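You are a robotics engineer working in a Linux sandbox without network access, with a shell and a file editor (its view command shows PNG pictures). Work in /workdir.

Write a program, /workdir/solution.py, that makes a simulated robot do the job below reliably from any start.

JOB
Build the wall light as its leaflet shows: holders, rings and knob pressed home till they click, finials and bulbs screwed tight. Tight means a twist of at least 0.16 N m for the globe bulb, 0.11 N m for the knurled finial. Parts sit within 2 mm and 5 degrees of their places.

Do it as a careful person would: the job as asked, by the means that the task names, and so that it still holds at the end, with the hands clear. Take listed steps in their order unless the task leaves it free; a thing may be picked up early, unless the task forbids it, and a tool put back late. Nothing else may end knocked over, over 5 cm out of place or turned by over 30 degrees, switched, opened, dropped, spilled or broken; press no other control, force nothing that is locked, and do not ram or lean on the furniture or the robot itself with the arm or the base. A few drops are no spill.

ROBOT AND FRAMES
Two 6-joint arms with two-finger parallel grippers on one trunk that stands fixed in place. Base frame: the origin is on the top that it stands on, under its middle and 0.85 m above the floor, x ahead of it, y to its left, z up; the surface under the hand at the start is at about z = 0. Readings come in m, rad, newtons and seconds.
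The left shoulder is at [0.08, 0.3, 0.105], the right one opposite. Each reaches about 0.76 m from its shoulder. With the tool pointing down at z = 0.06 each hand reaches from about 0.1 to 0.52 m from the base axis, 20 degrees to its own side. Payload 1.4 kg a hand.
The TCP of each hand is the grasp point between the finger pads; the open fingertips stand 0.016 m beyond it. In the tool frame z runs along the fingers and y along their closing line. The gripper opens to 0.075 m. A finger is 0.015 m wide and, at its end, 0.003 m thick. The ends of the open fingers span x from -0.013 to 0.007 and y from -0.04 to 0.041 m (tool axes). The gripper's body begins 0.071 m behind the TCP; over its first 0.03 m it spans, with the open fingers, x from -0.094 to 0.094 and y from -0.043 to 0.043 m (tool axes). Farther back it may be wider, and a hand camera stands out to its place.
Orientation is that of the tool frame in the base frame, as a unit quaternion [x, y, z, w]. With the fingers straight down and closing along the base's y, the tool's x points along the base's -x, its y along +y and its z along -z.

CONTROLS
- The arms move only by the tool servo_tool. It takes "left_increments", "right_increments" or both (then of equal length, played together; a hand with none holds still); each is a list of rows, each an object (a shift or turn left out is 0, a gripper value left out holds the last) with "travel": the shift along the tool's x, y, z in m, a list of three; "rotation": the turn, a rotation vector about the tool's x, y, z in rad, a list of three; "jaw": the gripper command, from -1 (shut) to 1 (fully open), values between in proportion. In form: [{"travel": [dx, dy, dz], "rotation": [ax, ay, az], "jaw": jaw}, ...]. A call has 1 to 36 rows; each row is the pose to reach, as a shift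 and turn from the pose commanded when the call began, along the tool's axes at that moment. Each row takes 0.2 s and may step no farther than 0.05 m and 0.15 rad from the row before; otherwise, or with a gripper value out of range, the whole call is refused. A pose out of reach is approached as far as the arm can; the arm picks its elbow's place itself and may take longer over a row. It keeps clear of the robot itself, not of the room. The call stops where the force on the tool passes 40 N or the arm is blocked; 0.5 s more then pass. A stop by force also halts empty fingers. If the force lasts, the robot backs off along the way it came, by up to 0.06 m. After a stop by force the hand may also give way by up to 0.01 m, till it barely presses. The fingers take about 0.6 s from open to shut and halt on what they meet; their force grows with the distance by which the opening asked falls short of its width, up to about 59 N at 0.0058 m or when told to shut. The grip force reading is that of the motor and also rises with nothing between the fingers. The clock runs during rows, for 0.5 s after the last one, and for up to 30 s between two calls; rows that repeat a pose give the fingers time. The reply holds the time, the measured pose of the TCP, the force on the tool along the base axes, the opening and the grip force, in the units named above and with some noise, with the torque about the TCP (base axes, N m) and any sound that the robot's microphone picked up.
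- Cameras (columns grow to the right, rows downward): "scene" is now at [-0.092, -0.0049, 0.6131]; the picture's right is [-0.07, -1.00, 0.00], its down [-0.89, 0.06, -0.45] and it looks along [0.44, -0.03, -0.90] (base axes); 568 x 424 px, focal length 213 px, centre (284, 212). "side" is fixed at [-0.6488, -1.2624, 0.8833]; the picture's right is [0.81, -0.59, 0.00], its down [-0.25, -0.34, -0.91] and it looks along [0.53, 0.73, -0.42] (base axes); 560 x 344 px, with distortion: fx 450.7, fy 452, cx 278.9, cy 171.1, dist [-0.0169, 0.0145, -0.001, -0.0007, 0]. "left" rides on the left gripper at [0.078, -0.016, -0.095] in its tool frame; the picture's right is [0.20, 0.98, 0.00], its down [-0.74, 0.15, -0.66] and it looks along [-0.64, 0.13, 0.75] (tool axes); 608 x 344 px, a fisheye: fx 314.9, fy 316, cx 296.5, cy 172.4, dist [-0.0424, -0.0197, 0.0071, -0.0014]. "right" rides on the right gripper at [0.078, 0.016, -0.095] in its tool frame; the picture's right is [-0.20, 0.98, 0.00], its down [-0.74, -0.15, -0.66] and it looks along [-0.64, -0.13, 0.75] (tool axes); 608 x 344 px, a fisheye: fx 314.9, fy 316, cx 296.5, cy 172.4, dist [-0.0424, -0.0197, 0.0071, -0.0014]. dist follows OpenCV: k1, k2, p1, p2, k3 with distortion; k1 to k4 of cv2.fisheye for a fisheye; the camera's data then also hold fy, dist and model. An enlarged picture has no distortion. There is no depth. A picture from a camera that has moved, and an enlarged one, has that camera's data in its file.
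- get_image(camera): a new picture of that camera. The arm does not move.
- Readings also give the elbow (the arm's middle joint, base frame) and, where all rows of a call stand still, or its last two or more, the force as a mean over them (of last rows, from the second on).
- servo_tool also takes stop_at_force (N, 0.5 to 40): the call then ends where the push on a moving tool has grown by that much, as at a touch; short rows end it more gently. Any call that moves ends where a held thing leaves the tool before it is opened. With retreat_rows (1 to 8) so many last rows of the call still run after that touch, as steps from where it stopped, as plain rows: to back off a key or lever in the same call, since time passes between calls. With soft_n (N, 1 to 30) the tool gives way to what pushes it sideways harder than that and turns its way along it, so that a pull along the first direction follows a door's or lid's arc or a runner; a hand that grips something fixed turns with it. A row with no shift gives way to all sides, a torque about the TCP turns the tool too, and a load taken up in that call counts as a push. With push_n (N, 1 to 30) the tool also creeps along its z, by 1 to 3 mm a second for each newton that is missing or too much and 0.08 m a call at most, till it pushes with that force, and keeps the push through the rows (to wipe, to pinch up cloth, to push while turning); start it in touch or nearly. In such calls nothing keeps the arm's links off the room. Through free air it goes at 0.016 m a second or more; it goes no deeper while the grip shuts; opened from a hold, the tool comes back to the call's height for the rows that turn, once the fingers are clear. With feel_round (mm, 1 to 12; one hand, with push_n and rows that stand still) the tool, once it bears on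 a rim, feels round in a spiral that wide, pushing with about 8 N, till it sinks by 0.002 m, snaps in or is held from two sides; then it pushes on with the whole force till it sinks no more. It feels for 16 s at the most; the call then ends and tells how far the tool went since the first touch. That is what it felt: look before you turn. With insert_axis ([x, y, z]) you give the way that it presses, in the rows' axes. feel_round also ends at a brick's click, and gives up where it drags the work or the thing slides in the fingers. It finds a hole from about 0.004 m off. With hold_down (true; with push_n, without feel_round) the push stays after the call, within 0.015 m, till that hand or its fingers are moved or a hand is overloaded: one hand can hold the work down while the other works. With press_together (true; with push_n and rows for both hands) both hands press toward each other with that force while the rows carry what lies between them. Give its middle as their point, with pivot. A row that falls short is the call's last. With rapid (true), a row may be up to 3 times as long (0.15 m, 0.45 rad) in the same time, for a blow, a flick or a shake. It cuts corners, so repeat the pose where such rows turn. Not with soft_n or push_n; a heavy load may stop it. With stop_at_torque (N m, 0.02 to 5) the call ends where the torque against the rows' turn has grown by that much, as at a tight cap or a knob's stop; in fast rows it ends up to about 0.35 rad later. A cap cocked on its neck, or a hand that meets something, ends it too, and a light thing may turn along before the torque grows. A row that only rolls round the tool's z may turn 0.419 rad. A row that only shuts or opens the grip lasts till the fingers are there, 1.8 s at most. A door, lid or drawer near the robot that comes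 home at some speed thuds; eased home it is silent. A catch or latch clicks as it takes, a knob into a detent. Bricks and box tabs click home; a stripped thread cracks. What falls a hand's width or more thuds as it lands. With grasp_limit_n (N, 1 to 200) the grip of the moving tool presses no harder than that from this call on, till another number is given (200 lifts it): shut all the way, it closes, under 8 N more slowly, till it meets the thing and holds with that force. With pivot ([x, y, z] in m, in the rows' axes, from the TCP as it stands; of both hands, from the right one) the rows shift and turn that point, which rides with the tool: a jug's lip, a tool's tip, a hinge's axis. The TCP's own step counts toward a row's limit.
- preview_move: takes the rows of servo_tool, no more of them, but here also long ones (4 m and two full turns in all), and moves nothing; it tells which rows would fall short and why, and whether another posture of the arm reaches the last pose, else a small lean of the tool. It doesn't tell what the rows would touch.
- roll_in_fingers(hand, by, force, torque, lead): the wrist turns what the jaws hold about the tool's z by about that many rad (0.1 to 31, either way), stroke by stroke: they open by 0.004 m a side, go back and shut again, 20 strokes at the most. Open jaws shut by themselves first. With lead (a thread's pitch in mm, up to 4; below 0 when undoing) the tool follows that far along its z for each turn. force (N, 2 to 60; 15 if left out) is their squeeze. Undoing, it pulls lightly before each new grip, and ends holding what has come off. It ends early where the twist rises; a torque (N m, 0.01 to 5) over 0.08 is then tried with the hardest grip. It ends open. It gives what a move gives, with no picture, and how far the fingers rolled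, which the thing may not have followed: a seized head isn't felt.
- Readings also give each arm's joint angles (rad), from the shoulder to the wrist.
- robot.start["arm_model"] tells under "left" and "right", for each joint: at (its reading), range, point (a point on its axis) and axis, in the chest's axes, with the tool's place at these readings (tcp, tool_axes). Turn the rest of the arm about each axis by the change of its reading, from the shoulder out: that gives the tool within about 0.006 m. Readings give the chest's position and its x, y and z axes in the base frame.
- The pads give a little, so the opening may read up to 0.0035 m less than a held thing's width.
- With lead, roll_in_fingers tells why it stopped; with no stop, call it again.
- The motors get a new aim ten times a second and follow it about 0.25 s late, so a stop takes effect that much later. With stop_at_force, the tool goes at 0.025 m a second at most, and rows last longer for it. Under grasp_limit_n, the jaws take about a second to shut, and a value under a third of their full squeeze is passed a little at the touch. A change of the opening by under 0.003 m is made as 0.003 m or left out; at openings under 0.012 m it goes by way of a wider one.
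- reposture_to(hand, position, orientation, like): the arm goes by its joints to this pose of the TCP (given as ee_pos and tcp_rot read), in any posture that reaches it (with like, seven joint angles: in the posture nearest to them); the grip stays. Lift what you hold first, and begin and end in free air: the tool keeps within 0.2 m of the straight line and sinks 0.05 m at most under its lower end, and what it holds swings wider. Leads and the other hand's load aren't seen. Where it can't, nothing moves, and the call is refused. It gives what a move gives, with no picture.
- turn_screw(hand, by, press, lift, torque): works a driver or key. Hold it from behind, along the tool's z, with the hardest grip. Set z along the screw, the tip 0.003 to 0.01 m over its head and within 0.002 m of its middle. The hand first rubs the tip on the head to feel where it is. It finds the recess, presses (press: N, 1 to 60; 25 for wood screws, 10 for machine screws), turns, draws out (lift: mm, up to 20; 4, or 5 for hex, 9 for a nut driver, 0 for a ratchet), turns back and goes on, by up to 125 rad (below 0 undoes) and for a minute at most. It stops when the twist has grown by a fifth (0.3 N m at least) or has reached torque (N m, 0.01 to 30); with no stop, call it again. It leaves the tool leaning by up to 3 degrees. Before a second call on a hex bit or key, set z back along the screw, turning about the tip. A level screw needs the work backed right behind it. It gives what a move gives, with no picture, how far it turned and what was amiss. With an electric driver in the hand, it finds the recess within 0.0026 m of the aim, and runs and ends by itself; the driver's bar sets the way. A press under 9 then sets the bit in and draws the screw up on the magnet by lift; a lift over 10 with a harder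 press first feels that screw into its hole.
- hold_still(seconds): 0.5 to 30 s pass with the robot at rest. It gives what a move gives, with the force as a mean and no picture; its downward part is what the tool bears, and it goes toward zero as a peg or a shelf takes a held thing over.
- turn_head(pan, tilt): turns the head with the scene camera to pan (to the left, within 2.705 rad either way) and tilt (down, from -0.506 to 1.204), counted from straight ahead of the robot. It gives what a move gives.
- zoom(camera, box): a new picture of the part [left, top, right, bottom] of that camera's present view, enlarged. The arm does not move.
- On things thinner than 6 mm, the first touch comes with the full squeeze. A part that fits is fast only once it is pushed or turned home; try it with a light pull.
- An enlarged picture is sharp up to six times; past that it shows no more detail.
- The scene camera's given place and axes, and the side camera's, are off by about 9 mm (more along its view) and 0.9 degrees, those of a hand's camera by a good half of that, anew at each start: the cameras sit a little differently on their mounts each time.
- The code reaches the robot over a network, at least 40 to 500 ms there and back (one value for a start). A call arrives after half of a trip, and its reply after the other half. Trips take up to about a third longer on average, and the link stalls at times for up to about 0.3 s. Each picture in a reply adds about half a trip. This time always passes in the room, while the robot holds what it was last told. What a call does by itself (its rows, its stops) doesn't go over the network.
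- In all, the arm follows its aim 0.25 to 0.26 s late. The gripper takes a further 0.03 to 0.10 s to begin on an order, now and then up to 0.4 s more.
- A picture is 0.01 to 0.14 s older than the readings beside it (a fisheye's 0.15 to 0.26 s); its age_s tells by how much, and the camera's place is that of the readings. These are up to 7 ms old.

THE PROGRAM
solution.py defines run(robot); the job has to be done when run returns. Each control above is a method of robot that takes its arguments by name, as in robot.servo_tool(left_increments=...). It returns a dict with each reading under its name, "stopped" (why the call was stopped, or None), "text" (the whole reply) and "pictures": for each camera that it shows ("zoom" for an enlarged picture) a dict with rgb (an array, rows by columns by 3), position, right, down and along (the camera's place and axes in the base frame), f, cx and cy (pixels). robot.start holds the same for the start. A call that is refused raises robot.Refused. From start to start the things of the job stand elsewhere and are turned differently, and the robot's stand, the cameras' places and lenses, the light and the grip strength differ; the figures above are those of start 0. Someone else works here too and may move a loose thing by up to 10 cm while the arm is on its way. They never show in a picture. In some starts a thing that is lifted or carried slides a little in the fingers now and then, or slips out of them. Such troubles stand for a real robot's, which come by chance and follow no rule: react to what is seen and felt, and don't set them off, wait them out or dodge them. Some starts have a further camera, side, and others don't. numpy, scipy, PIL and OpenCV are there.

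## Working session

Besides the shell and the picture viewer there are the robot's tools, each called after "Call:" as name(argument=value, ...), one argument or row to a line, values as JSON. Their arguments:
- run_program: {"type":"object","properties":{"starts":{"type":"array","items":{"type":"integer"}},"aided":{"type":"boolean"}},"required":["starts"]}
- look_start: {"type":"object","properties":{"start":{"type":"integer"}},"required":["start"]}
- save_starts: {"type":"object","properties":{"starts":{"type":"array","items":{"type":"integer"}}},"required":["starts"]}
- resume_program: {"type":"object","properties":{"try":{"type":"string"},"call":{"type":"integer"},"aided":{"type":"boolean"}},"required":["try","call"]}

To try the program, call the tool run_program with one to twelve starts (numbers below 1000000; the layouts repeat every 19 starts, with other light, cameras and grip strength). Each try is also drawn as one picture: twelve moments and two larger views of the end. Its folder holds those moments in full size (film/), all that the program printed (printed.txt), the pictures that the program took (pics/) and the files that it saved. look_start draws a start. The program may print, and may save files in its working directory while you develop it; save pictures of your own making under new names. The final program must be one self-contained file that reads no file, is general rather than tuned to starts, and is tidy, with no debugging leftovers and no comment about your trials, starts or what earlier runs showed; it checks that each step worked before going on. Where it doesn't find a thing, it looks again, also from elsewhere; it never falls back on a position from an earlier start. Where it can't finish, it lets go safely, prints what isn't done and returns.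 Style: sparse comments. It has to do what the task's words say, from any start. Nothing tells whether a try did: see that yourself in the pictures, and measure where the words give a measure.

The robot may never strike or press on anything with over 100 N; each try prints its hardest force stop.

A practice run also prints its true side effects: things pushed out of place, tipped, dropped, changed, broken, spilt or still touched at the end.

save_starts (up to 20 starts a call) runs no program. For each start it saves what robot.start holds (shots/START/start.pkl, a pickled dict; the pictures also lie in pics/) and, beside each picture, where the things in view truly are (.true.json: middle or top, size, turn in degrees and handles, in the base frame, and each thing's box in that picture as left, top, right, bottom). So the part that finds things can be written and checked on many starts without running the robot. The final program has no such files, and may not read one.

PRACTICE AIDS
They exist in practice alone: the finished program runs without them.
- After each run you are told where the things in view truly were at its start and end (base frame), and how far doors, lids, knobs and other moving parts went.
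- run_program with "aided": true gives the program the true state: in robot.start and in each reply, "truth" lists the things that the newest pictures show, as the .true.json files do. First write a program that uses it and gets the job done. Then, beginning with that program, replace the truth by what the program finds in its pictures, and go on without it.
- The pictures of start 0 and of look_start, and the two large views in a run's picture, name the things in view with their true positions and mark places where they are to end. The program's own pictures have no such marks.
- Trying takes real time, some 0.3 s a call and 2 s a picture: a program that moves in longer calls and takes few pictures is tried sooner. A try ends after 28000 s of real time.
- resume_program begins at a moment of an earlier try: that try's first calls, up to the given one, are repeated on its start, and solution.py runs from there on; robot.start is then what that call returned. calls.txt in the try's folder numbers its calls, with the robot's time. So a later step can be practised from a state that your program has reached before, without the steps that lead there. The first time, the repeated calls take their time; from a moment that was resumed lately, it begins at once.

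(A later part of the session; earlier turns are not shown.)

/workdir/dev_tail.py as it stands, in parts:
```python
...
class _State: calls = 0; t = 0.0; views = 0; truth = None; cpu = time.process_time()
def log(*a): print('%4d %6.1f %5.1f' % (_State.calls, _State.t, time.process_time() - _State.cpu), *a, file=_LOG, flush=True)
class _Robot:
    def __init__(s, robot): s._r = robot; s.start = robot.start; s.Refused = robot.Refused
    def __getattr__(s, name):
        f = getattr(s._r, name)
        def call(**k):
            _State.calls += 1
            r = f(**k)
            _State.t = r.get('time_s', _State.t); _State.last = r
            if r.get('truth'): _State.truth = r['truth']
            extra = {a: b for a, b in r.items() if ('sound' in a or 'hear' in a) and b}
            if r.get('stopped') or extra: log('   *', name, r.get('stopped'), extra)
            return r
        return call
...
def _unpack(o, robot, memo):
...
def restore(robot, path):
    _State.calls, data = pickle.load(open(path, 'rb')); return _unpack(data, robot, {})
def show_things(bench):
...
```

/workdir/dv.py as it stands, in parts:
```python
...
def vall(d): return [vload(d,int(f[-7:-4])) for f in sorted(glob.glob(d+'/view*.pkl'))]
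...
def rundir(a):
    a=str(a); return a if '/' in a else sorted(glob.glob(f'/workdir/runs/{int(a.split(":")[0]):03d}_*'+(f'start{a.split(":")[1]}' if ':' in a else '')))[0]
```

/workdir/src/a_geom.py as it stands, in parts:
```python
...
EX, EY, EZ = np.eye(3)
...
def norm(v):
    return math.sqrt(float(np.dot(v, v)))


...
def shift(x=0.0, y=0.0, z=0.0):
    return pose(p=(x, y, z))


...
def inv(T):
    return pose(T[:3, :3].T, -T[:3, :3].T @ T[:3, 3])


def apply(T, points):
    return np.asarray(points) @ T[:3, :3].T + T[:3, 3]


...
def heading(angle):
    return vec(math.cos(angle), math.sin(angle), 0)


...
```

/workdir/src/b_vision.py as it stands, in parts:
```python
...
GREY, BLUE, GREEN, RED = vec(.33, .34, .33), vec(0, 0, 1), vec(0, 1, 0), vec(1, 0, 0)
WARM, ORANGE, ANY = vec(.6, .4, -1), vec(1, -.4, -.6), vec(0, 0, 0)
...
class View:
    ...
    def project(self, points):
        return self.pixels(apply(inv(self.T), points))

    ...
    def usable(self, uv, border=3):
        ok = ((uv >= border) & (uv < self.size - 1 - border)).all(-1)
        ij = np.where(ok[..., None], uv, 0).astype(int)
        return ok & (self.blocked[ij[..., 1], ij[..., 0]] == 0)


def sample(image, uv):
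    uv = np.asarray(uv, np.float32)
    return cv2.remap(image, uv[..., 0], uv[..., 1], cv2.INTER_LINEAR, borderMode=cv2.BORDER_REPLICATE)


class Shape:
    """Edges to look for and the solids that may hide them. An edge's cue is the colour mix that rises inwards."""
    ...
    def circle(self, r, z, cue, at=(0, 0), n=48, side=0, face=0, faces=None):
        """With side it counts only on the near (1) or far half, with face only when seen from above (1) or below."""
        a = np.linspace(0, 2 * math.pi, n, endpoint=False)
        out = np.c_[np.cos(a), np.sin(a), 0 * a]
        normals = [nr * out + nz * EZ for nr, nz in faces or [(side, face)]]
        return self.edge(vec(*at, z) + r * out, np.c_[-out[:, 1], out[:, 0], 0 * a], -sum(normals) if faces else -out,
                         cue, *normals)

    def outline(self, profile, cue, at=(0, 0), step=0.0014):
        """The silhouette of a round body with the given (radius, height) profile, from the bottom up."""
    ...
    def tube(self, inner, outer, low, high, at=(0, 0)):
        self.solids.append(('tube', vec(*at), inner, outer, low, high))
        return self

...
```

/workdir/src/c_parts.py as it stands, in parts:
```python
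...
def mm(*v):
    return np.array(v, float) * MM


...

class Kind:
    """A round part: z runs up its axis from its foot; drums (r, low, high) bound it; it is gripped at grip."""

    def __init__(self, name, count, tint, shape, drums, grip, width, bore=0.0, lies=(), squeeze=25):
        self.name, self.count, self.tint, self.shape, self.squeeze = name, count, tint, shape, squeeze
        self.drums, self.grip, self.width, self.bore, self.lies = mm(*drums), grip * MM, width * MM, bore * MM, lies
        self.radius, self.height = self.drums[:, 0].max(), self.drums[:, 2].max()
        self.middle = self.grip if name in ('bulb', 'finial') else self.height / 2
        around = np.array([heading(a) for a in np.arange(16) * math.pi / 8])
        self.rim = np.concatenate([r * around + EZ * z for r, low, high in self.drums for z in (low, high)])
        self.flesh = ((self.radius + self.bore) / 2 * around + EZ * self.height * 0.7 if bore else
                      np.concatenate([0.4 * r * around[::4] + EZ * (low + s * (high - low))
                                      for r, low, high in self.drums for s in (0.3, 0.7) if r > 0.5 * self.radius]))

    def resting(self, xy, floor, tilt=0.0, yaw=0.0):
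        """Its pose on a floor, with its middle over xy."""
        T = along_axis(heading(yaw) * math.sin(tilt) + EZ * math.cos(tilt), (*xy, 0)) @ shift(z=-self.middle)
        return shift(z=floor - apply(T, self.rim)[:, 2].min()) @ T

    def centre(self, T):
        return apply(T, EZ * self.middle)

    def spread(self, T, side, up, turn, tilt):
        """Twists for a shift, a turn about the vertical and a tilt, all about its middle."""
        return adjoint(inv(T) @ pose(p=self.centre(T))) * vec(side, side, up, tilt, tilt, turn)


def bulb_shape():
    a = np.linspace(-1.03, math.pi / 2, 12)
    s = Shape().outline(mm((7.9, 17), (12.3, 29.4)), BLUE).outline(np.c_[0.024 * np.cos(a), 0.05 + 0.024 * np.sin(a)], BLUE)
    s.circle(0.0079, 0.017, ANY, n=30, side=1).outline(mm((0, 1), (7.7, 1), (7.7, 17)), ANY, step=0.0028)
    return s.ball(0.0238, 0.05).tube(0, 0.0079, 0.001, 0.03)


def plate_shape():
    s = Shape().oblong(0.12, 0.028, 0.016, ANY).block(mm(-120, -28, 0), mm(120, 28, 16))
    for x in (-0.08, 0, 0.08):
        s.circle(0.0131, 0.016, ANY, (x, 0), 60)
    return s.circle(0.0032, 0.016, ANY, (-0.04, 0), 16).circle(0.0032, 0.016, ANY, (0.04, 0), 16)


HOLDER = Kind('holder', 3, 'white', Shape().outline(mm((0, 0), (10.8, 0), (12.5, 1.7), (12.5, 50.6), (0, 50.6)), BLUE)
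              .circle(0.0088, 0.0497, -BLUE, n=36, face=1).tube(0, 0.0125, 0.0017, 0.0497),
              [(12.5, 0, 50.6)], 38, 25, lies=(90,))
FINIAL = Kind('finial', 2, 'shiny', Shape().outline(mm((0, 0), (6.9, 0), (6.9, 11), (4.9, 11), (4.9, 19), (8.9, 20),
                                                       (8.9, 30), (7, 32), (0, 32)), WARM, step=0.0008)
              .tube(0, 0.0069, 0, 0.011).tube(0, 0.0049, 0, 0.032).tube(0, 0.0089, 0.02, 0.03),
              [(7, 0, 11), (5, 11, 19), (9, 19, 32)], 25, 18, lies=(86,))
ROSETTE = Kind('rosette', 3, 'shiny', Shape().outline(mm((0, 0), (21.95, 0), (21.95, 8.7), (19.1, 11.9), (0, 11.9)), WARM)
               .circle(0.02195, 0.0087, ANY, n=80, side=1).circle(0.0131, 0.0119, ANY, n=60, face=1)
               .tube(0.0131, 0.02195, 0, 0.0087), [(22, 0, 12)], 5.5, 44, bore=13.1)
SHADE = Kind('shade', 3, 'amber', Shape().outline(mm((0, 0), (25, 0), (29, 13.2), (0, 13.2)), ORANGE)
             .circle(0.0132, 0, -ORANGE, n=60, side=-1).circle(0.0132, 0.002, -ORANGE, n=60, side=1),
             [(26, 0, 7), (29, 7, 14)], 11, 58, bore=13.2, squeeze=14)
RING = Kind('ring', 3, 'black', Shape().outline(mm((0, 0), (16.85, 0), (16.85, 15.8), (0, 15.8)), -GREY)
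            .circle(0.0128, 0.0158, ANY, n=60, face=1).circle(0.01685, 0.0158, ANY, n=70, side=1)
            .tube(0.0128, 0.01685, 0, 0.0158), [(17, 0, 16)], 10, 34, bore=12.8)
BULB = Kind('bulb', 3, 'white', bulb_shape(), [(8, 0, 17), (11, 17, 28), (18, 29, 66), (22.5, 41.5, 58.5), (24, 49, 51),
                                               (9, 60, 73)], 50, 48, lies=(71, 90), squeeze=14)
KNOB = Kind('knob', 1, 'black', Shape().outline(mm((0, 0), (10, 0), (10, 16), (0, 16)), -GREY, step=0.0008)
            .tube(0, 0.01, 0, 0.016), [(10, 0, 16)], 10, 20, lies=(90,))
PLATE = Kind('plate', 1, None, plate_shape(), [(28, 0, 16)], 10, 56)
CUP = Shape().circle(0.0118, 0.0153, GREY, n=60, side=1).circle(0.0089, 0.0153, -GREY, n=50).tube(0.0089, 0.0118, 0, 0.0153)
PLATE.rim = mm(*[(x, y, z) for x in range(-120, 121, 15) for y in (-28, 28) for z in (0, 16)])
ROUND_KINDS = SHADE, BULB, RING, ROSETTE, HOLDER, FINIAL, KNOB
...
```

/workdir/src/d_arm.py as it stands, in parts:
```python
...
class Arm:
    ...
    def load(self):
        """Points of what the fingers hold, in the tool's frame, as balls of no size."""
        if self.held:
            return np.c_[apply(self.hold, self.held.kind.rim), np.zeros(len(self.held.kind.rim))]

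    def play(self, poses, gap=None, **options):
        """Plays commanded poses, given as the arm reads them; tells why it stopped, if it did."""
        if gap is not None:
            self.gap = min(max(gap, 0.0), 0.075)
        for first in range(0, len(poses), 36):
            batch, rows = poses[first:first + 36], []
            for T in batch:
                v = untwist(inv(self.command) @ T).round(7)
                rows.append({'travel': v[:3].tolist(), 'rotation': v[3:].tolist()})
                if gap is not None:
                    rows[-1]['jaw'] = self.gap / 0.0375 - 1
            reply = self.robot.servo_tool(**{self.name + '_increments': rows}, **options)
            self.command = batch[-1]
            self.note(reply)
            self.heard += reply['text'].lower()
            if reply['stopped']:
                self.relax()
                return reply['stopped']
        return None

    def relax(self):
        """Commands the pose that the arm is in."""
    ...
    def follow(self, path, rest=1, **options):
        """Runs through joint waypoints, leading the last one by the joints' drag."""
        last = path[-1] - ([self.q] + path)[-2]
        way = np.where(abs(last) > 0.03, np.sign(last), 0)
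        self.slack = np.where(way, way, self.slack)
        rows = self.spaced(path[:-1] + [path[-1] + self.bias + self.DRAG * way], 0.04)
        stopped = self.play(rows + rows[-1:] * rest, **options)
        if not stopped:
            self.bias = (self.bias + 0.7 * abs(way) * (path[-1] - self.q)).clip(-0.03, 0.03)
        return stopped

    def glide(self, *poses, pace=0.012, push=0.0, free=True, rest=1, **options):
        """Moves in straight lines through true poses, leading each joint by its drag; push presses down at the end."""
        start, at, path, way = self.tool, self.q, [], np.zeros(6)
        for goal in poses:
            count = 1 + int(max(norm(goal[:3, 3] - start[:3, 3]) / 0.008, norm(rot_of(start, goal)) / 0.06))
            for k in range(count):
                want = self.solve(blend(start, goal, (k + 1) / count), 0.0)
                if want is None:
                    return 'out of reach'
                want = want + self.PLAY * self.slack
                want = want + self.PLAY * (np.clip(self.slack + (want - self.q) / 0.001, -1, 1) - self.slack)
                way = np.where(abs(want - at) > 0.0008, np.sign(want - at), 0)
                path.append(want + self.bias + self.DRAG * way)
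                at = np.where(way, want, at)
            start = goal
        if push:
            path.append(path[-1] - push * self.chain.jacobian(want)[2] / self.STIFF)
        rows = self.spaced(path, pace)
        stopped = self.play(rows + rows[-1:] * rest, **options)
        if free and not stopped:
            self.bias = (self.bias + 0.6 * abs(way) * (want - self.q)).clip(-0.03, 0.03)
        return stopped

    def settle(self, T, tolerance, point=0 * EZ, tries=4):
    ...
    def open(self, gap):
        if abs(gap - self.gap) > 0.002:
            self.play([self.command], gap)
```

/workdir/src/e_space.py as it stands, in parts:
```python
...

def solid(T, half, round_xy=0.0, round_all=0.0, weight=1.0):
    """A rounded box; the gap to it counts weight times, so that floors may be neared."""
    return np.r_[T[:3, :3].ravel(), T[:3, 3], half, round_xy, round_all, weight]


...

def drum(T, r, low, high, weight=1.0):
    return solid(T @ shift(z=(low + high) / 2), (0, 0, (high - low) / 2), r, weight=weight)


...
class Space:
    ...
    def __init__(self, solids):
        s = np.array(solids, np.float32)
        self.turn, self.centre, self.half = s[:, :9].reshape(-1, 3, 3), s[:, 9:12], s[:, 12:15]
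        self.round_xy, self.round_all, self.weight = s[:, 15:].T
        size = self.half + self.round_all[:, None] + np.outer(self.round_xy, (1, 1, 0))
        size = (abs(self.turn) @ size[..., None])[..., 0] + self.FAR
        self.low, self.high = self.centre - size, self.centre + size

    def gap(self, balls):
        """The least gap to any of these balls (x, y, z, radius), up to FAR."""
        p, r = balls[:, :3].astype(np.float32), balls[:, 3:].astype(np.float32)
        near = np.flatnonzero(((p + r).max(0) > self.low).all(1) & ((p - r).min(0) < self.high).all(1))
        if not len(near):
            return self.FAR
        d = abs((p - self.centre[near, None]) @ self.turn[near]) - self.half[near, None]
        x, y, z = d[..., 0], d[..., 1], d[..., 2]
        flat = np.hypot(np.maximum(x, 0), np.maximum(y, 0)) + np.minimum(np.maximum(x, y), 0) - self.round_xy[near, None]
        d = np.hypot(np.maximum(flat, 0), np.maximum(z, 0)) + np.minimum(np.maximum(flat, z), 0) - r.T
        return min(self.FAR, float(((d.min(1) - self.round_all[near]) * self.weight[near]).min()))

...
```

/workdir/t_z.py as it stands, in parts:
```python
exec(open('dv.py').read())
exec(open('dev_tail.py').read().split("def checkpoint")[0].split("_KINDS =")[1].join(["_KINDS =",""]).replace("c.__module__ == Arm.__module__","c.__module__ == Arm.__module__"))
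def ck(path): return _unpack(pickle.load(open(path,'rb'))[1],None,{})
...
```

View /workdir/tmp/a.png

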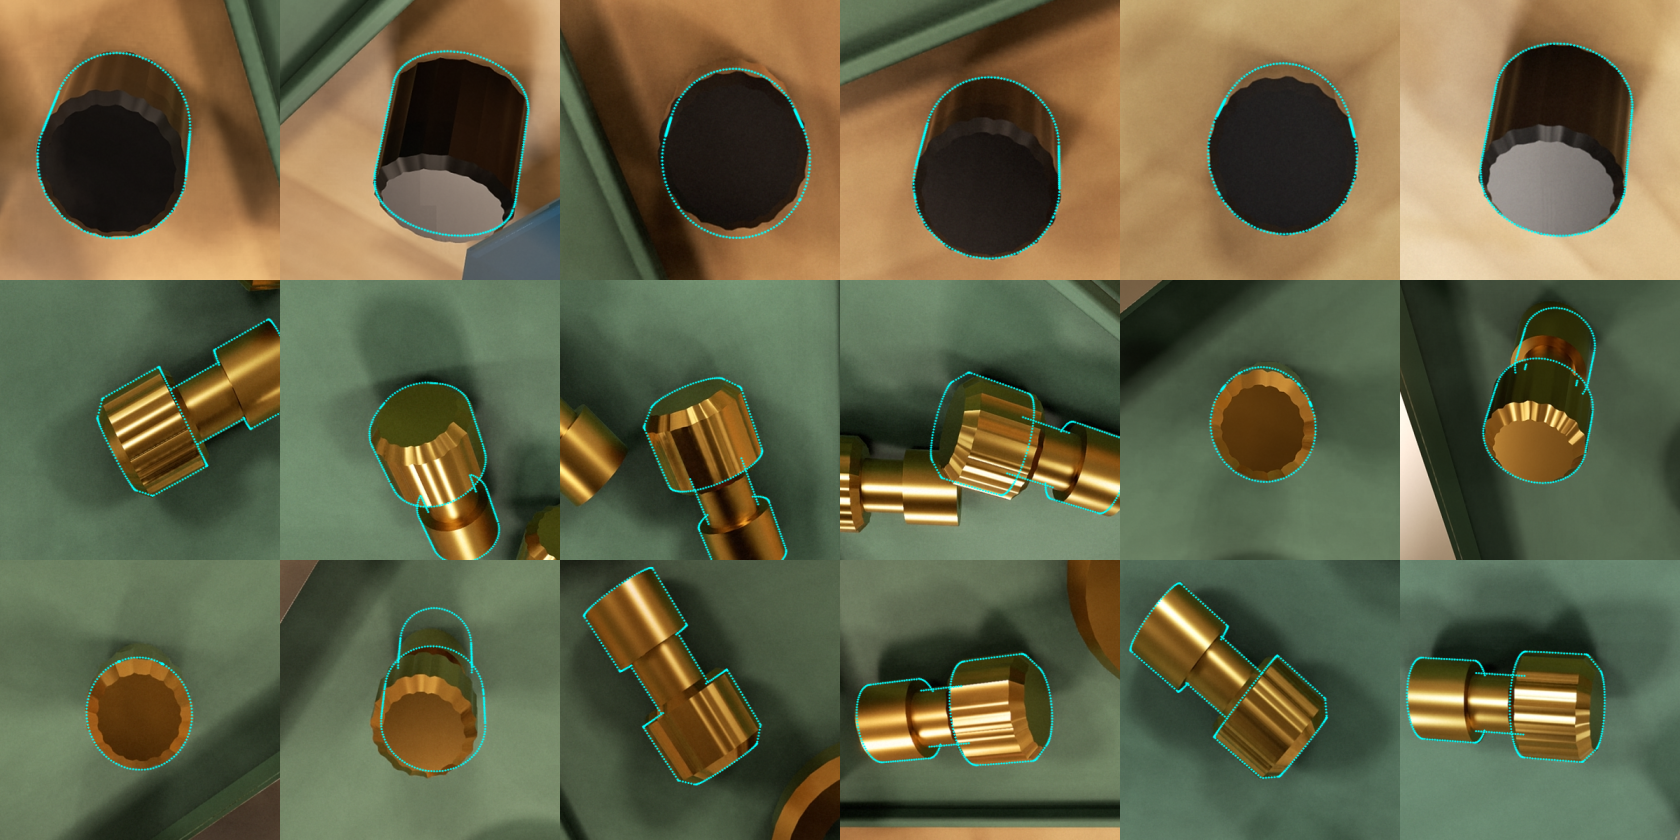

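```bash
cd /workdir && cat > t_map.py <<'EOF'
exec(open('dv.py').read())
d=rundir(sys.argv[1]); vs=[v for v in vall(d) if v.n>=int(sys.argv[2]) and (len(sys.argv)<4 or v.n<=int(sys.argv[3]))]
xs=np.arange(.6,-.1,-.001); ys=np.arange(.85,-.5,-.001)
P=np.stack(np.meshgrid(xs,ys,[float(os.environ.get('Z',0))],indexing='ij'),-1)[:,:,0]
M=np.zeros(P.shape,np.uint8); best=np.zeros(P.shape[:2])
for v in vs:
    uv=v.project(P); ok=v.usable(uv); inside=((uv>=0)&(uv<v.size-1)).all(-1)&(apply(inv(v.T),P)[...,2]>.05)
    s=v.f/np.linalg.norm(P-v.T[:3,3],axis=-1)*np.where(ok,1,.01)*inside
    im=sample(v.rgb,uv); m=s>best; M[m]=im[m]; best[m]=s[m]
for x in np.arange(-.1,.61,.1): i=int(round((.6-x)*1000)); M[min(i,699),::4]=(0,255,255); cv2.putText(M,'%.1f'%x,(0,i),0,.5,(0,255,255))
for y in np.arange(-.5,.81,.1): j=int(round((.85-y)*1000)); M[::4,min(j,1349)]=(0,255,255); cv2.putText(M,'%.1f'%y,(j,12),0,.5,(0,255,255))
Image.fromarray(M).save('tmp/a.png')
EOF
Z=-0.004 python3 t_map.py 11:11 32 39; python3 - <<'EOF'
import pickle
s=pickle.load(open('/workdir/shots/0/start.pkl','rb')); print(s['arm_model']['left']['range'],s['arm_model']['right']['range'])
EOF
```

```text
[[-2.58309, 3.01942], [-1.53589, 2.05949], [0.0, 0.0], [0.03491, 3.05433], [-1.53589, 1.53589], [0.03491, 3.10669], [-2.05949, 2.05949]] [[-2.58309, 3.01942], [-1.53589, 2.05949], [0.0, 0.0], [0.03491, 3.05433], [-1.53589, 1.53589], [0.03491, 3.10669], [-2.05949, 2.05949]]
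```

View /workdir/tmp/a.png

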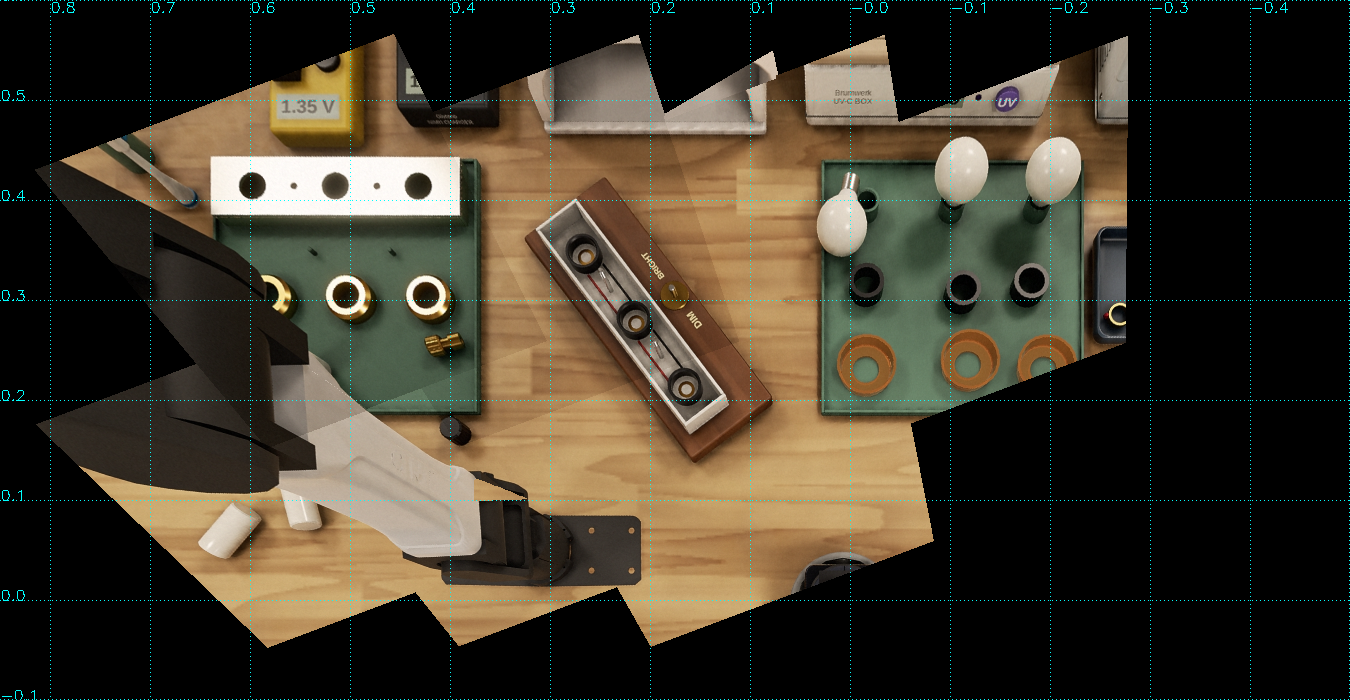

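```bash
cd /workdir && python3 - <<'EOF'
s=open('src/c_parts.py').read()
a=s.index('class Kind:'); b=s.index('    def resting')
s=s[:a]+'''class Kind:
    """A round part: z runs up its axis from its foot and drums (r, low, high) bound it. It is taken at the height
    grip, where it is width wide, with the fingertips one of the depths beyond that."""

    def __init__(self, name, count, tint, shape, drums, grip, width, depths, bore=0.0, lies=(), squeeze=30):
        self.name, self.count, self.tint, self.shape, self.squeeze, self.lies = name, count, tint, shape, squeeze, lies
        self.drums, self.depths, (self.grip, self.width, self.bore) = mm(*drums), mm(*depths), mm(grip, width, bore)
        self.radius, self.height = self.drums[:, 0].max(), self.drums[:, 2].max()
        self.middle = self.grip if name in ('bulb', 'finial') else self.height / 2
        around = np.array([heading(a) for a in np.arange(16) * math.pi / 8])
        self.rim = np.concatenate([r * around + EZ * z for r, low, high in self.drums for z in (low, high)])
        self.flesh = ((self.radius + self.bore) / 2 * around + EZ * self.height * 0.7 if bore else
                      np.concatenate([0.4 * r * around[::4] + EZ * (low + s * (high - low))
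                                      for r, low, high in self.drums for s in (0.3, 0.7) if r > 0.5 * self.radius]))

'''+s[b:]
a=s.index("HOLDER = Kind("); b=s.index("CUP = Shape()")
s=s[:a]+'''HOLDER = Kind('holder', 3, 'white', Shape().outline(mm((0, 0), (10.8, 0), (12.5, 1.7), (12.5, 50.6), (0, 50.6)), BLUE)
              .circle(0.0088, 0.0497, -BLUE, n=36, face=1).tube(0, 0.0125, 0.0017, 0.0497),
              [(12.5, 0, 50.6)], 38, 25, (10, 7, 4), lies=(90,))
FINIAL = Kind('finial', 2, 'shiny', Shape().outline(mm((0, 0), (6.9, 0), (6.9, 10), (4.9, 10), (4.9, 19.2), (8.85, 19.6),
                                                       (8.85, 30), (6.7, 32), (0, 32)), WARM, step=0.0008)
              .circle(0.00885, 0.03, ANY, n=40, side=1).tube(0, 0.0069, 0, 0.01).tube(0, 0.0049, 0, 0.032)
              .tube(0, 0.0088, 0.02, 0.03), [(7, 0, 10), (5, 10, 19), (9, 19, 32)], 25, 17.7, (6, 4, 2.5), lies=(84,))
ROSETTE = Kind('rosette', 3, 'shiny', Shape().outline(mm((0, 0), (21.95, 0), (21.95, 8.7), (19.1, 11.9), (0, 11.9)), WARM)
               .circle(0.02195, 0.0087, ANY, n=80, side=1).circle(0.0131, 0.0119, ANY, n=60, face=1)
               .tube(0.0131, 0.02195, 0, 0.0087), [(22, 0, 12)], 5.5, 44, (3.5, 2, 0.5), bore=13.1)
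SHADE = Kind('shade', 3, 'amber', Shape().outline(mm((0, 0), (25, 0), (29, 13.2), (0, 13.2)), ORANGE)
             .circle(0.0132, 0, -ORANGE, n=60, side=-1).circle(0.0132, 0.002, -ORANGE, n=60, side=1),
             [(26.2, 0, 5), (27.7, 5, 10), (29, 10, 14)], 12, 58, (8, 6, 4), bore=13.2, squeeze=14)
RING = Kind('ring', 3, 'black', Shape().outline(mm((0, 0), (16.85, 0), (16.85, 15.8), (0, 15.8)), -GREY)
            .circle(0.0128, 0.0158, ANY, n=60, face=1).circle(0.01685, 0.0158, ANY, n=70, side=1)
            .tube(0.0128, 0.01685, 0, 0.0158), [(17, 0, 16)], 11, 33.7, (4.5, 3, 1.5), bore=12.8)
BULB = Kind('bulb', 3, 'white', bulb_shape(), [(8, 0, 17), (11, 17, 28), (18, 29, 66), (22.5, 41.5, 58.5), (24, 49, 51),
                                               (9, 60, 73)], 50, 48, (13, 9, 6), lies=(71, 90), squeeze=18)
KNOB = Kind('knob', 1, 'black', Shape().outline(mm((0, 0), (10.9, 0), (10.9, 16.7), (9.8, 18), (0, 18)), -GREY, step=0.0008)
            .circle(0.0109, 0.0167, ANY, n=50, side=1).tube(0, 0.0108, 0, 0.0167), [(11, 0, 18)], 11, 21.8, (6, 4, 2),
            lies=(90,))
PLATE = Kind('plate', 1, None, plate_shape(), [(28, 0, 16)], 10, 56, (6, 4), squeeze=35)
'''+s[b:]
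open('src/c_parts.py','w').write(s)

s=open('src/e_space.py').read()
s=s.replace('''def solid(T, half, round_xy=0.0, round_all=0.0, weight=1.0):
    """A rounded box; the gap to it counts weight times, so that floors may be neared."""
    return np.r_[T[:3, :3].ravel(), T[:3, 3], half, round_xy, round_all, weight]''','''def solid(T, half, round_xy=0.0, round_all=0.0, weight=1.0, wall=2.0):
    """A rounded box or tube; the gap to it counts weight times, so that floors may be neared."""
    return np.r_[T[:3, :3].ravel(), T[:3, 3], half, round_xy, round_all, weight, wall / 2]''')
s=s.replace('''def drum(T, r, low, high, weight=1.0):
    return solid(T @ shift(z=(low + high) / 2), (0, 0, (high - low) / 2), r, weight=weight)''','''def drum(T, r, low, high, weight=1.0, wall=2.0):
    return solid(T @ shift(z=(low + high) / 2), (0, 0, (high - low) / 2), r, 0, weight, wall)''')
s=s.replace("self.round_xy, self.round_all, self.weight = s[:, 15:].T","self.round_xy, self.round_all, self.weight, self.wall = s[:, 15:].T")
s=s.replace("        d = np.hypot(np.maximum(flat, 0)","        flat = abs(flat + self.wall[near, None]) - self.wall[near, None]\n        d = np.hypot(np.maximum(flat, 0)")
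open('src/e_space.py','w').write(s)

s=open('src/d_arm.py').read()
s=s.replace('''            self.heard += reply['text'].lower()
            if reply['stopped']:
                self.relax()
                return reply['stopped']
''','''            self.heard += reply['text'].lower()
            stopped = reply['stopped'] or ('out of reach' if 'out of reach' in reply['text'] else None)
            if stopped:
                self.relax()
                return stopped
''')
s=s.replace('''        if not stopped:
            self.bias = (self.bias + 0.7 * abs(way) * (path[-1] - self.q)).clip(-0.03, 0.03)
        return stopped
''','''        return stopped or self.arrived(path[-1], way, 0.7)

    def arrived(self, goal, way, gain):
        """Learns the sag from a move through free air, unless something has held the arm back."""
        if abs(goal - self.q).max() > 0.06:
            self.relax()
            return 'held back'
        self.bias = (self.bias + gain * abs(way) * (goal - self.q)).clip(-0.04, 0.04)
        return None
''')
s=s.replace('''        if free and not stopped:
            self.bias = (self.bias + 0.6 * abs(way) * (want - self.q)).clip(-0.03, 0.03)
        return stopped
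''','''        return stopped or (self.arrived(want, way, 0.6) if free else None)
''')
open('src/d_arm.py','w').write(s)

s=open('dev_tail.py').read()
s=s.replace('''            extra = {a: b for a, b in r.items() if ('sound' in a or 'hear' in a) and b}
''','''            extra = [l[:300] for l in r.get('text', '').splitlines() if name not in ('zoom', 'get_image') and not l.startswith(_PLAIN)]
''').replace("class _Robot:","_PLAIN = ('time_s', 'left_', 'right_', 'chest ', 'head pan', 'left joints allow', 'right joints allow')\nclass _Robot:")
s=s.replace('''    _State.calls, data = pickle.load(open(path, 'rb')); return _unpack(data, robot, {})''','''    _State.calls, data = pickle.load(open(path, 'rb')); job = _unpack(data, robot, {}); _State.last = robot.start
    _State.views = 500
    return job''')
open('dev_tail.py','w').write(s)
EOF
grep -n "def find_board" -A32 src/f_bench.py | head -5
```

```text
67:    def find_board(self):
68-        """Finds the board from the head, and corrects that camera's pose by it."""
69-        wide = self.look()
70-        colour = wide.wood_colour()
71-        self.wood = wide.wood = self.wood if colour is None else colour
```

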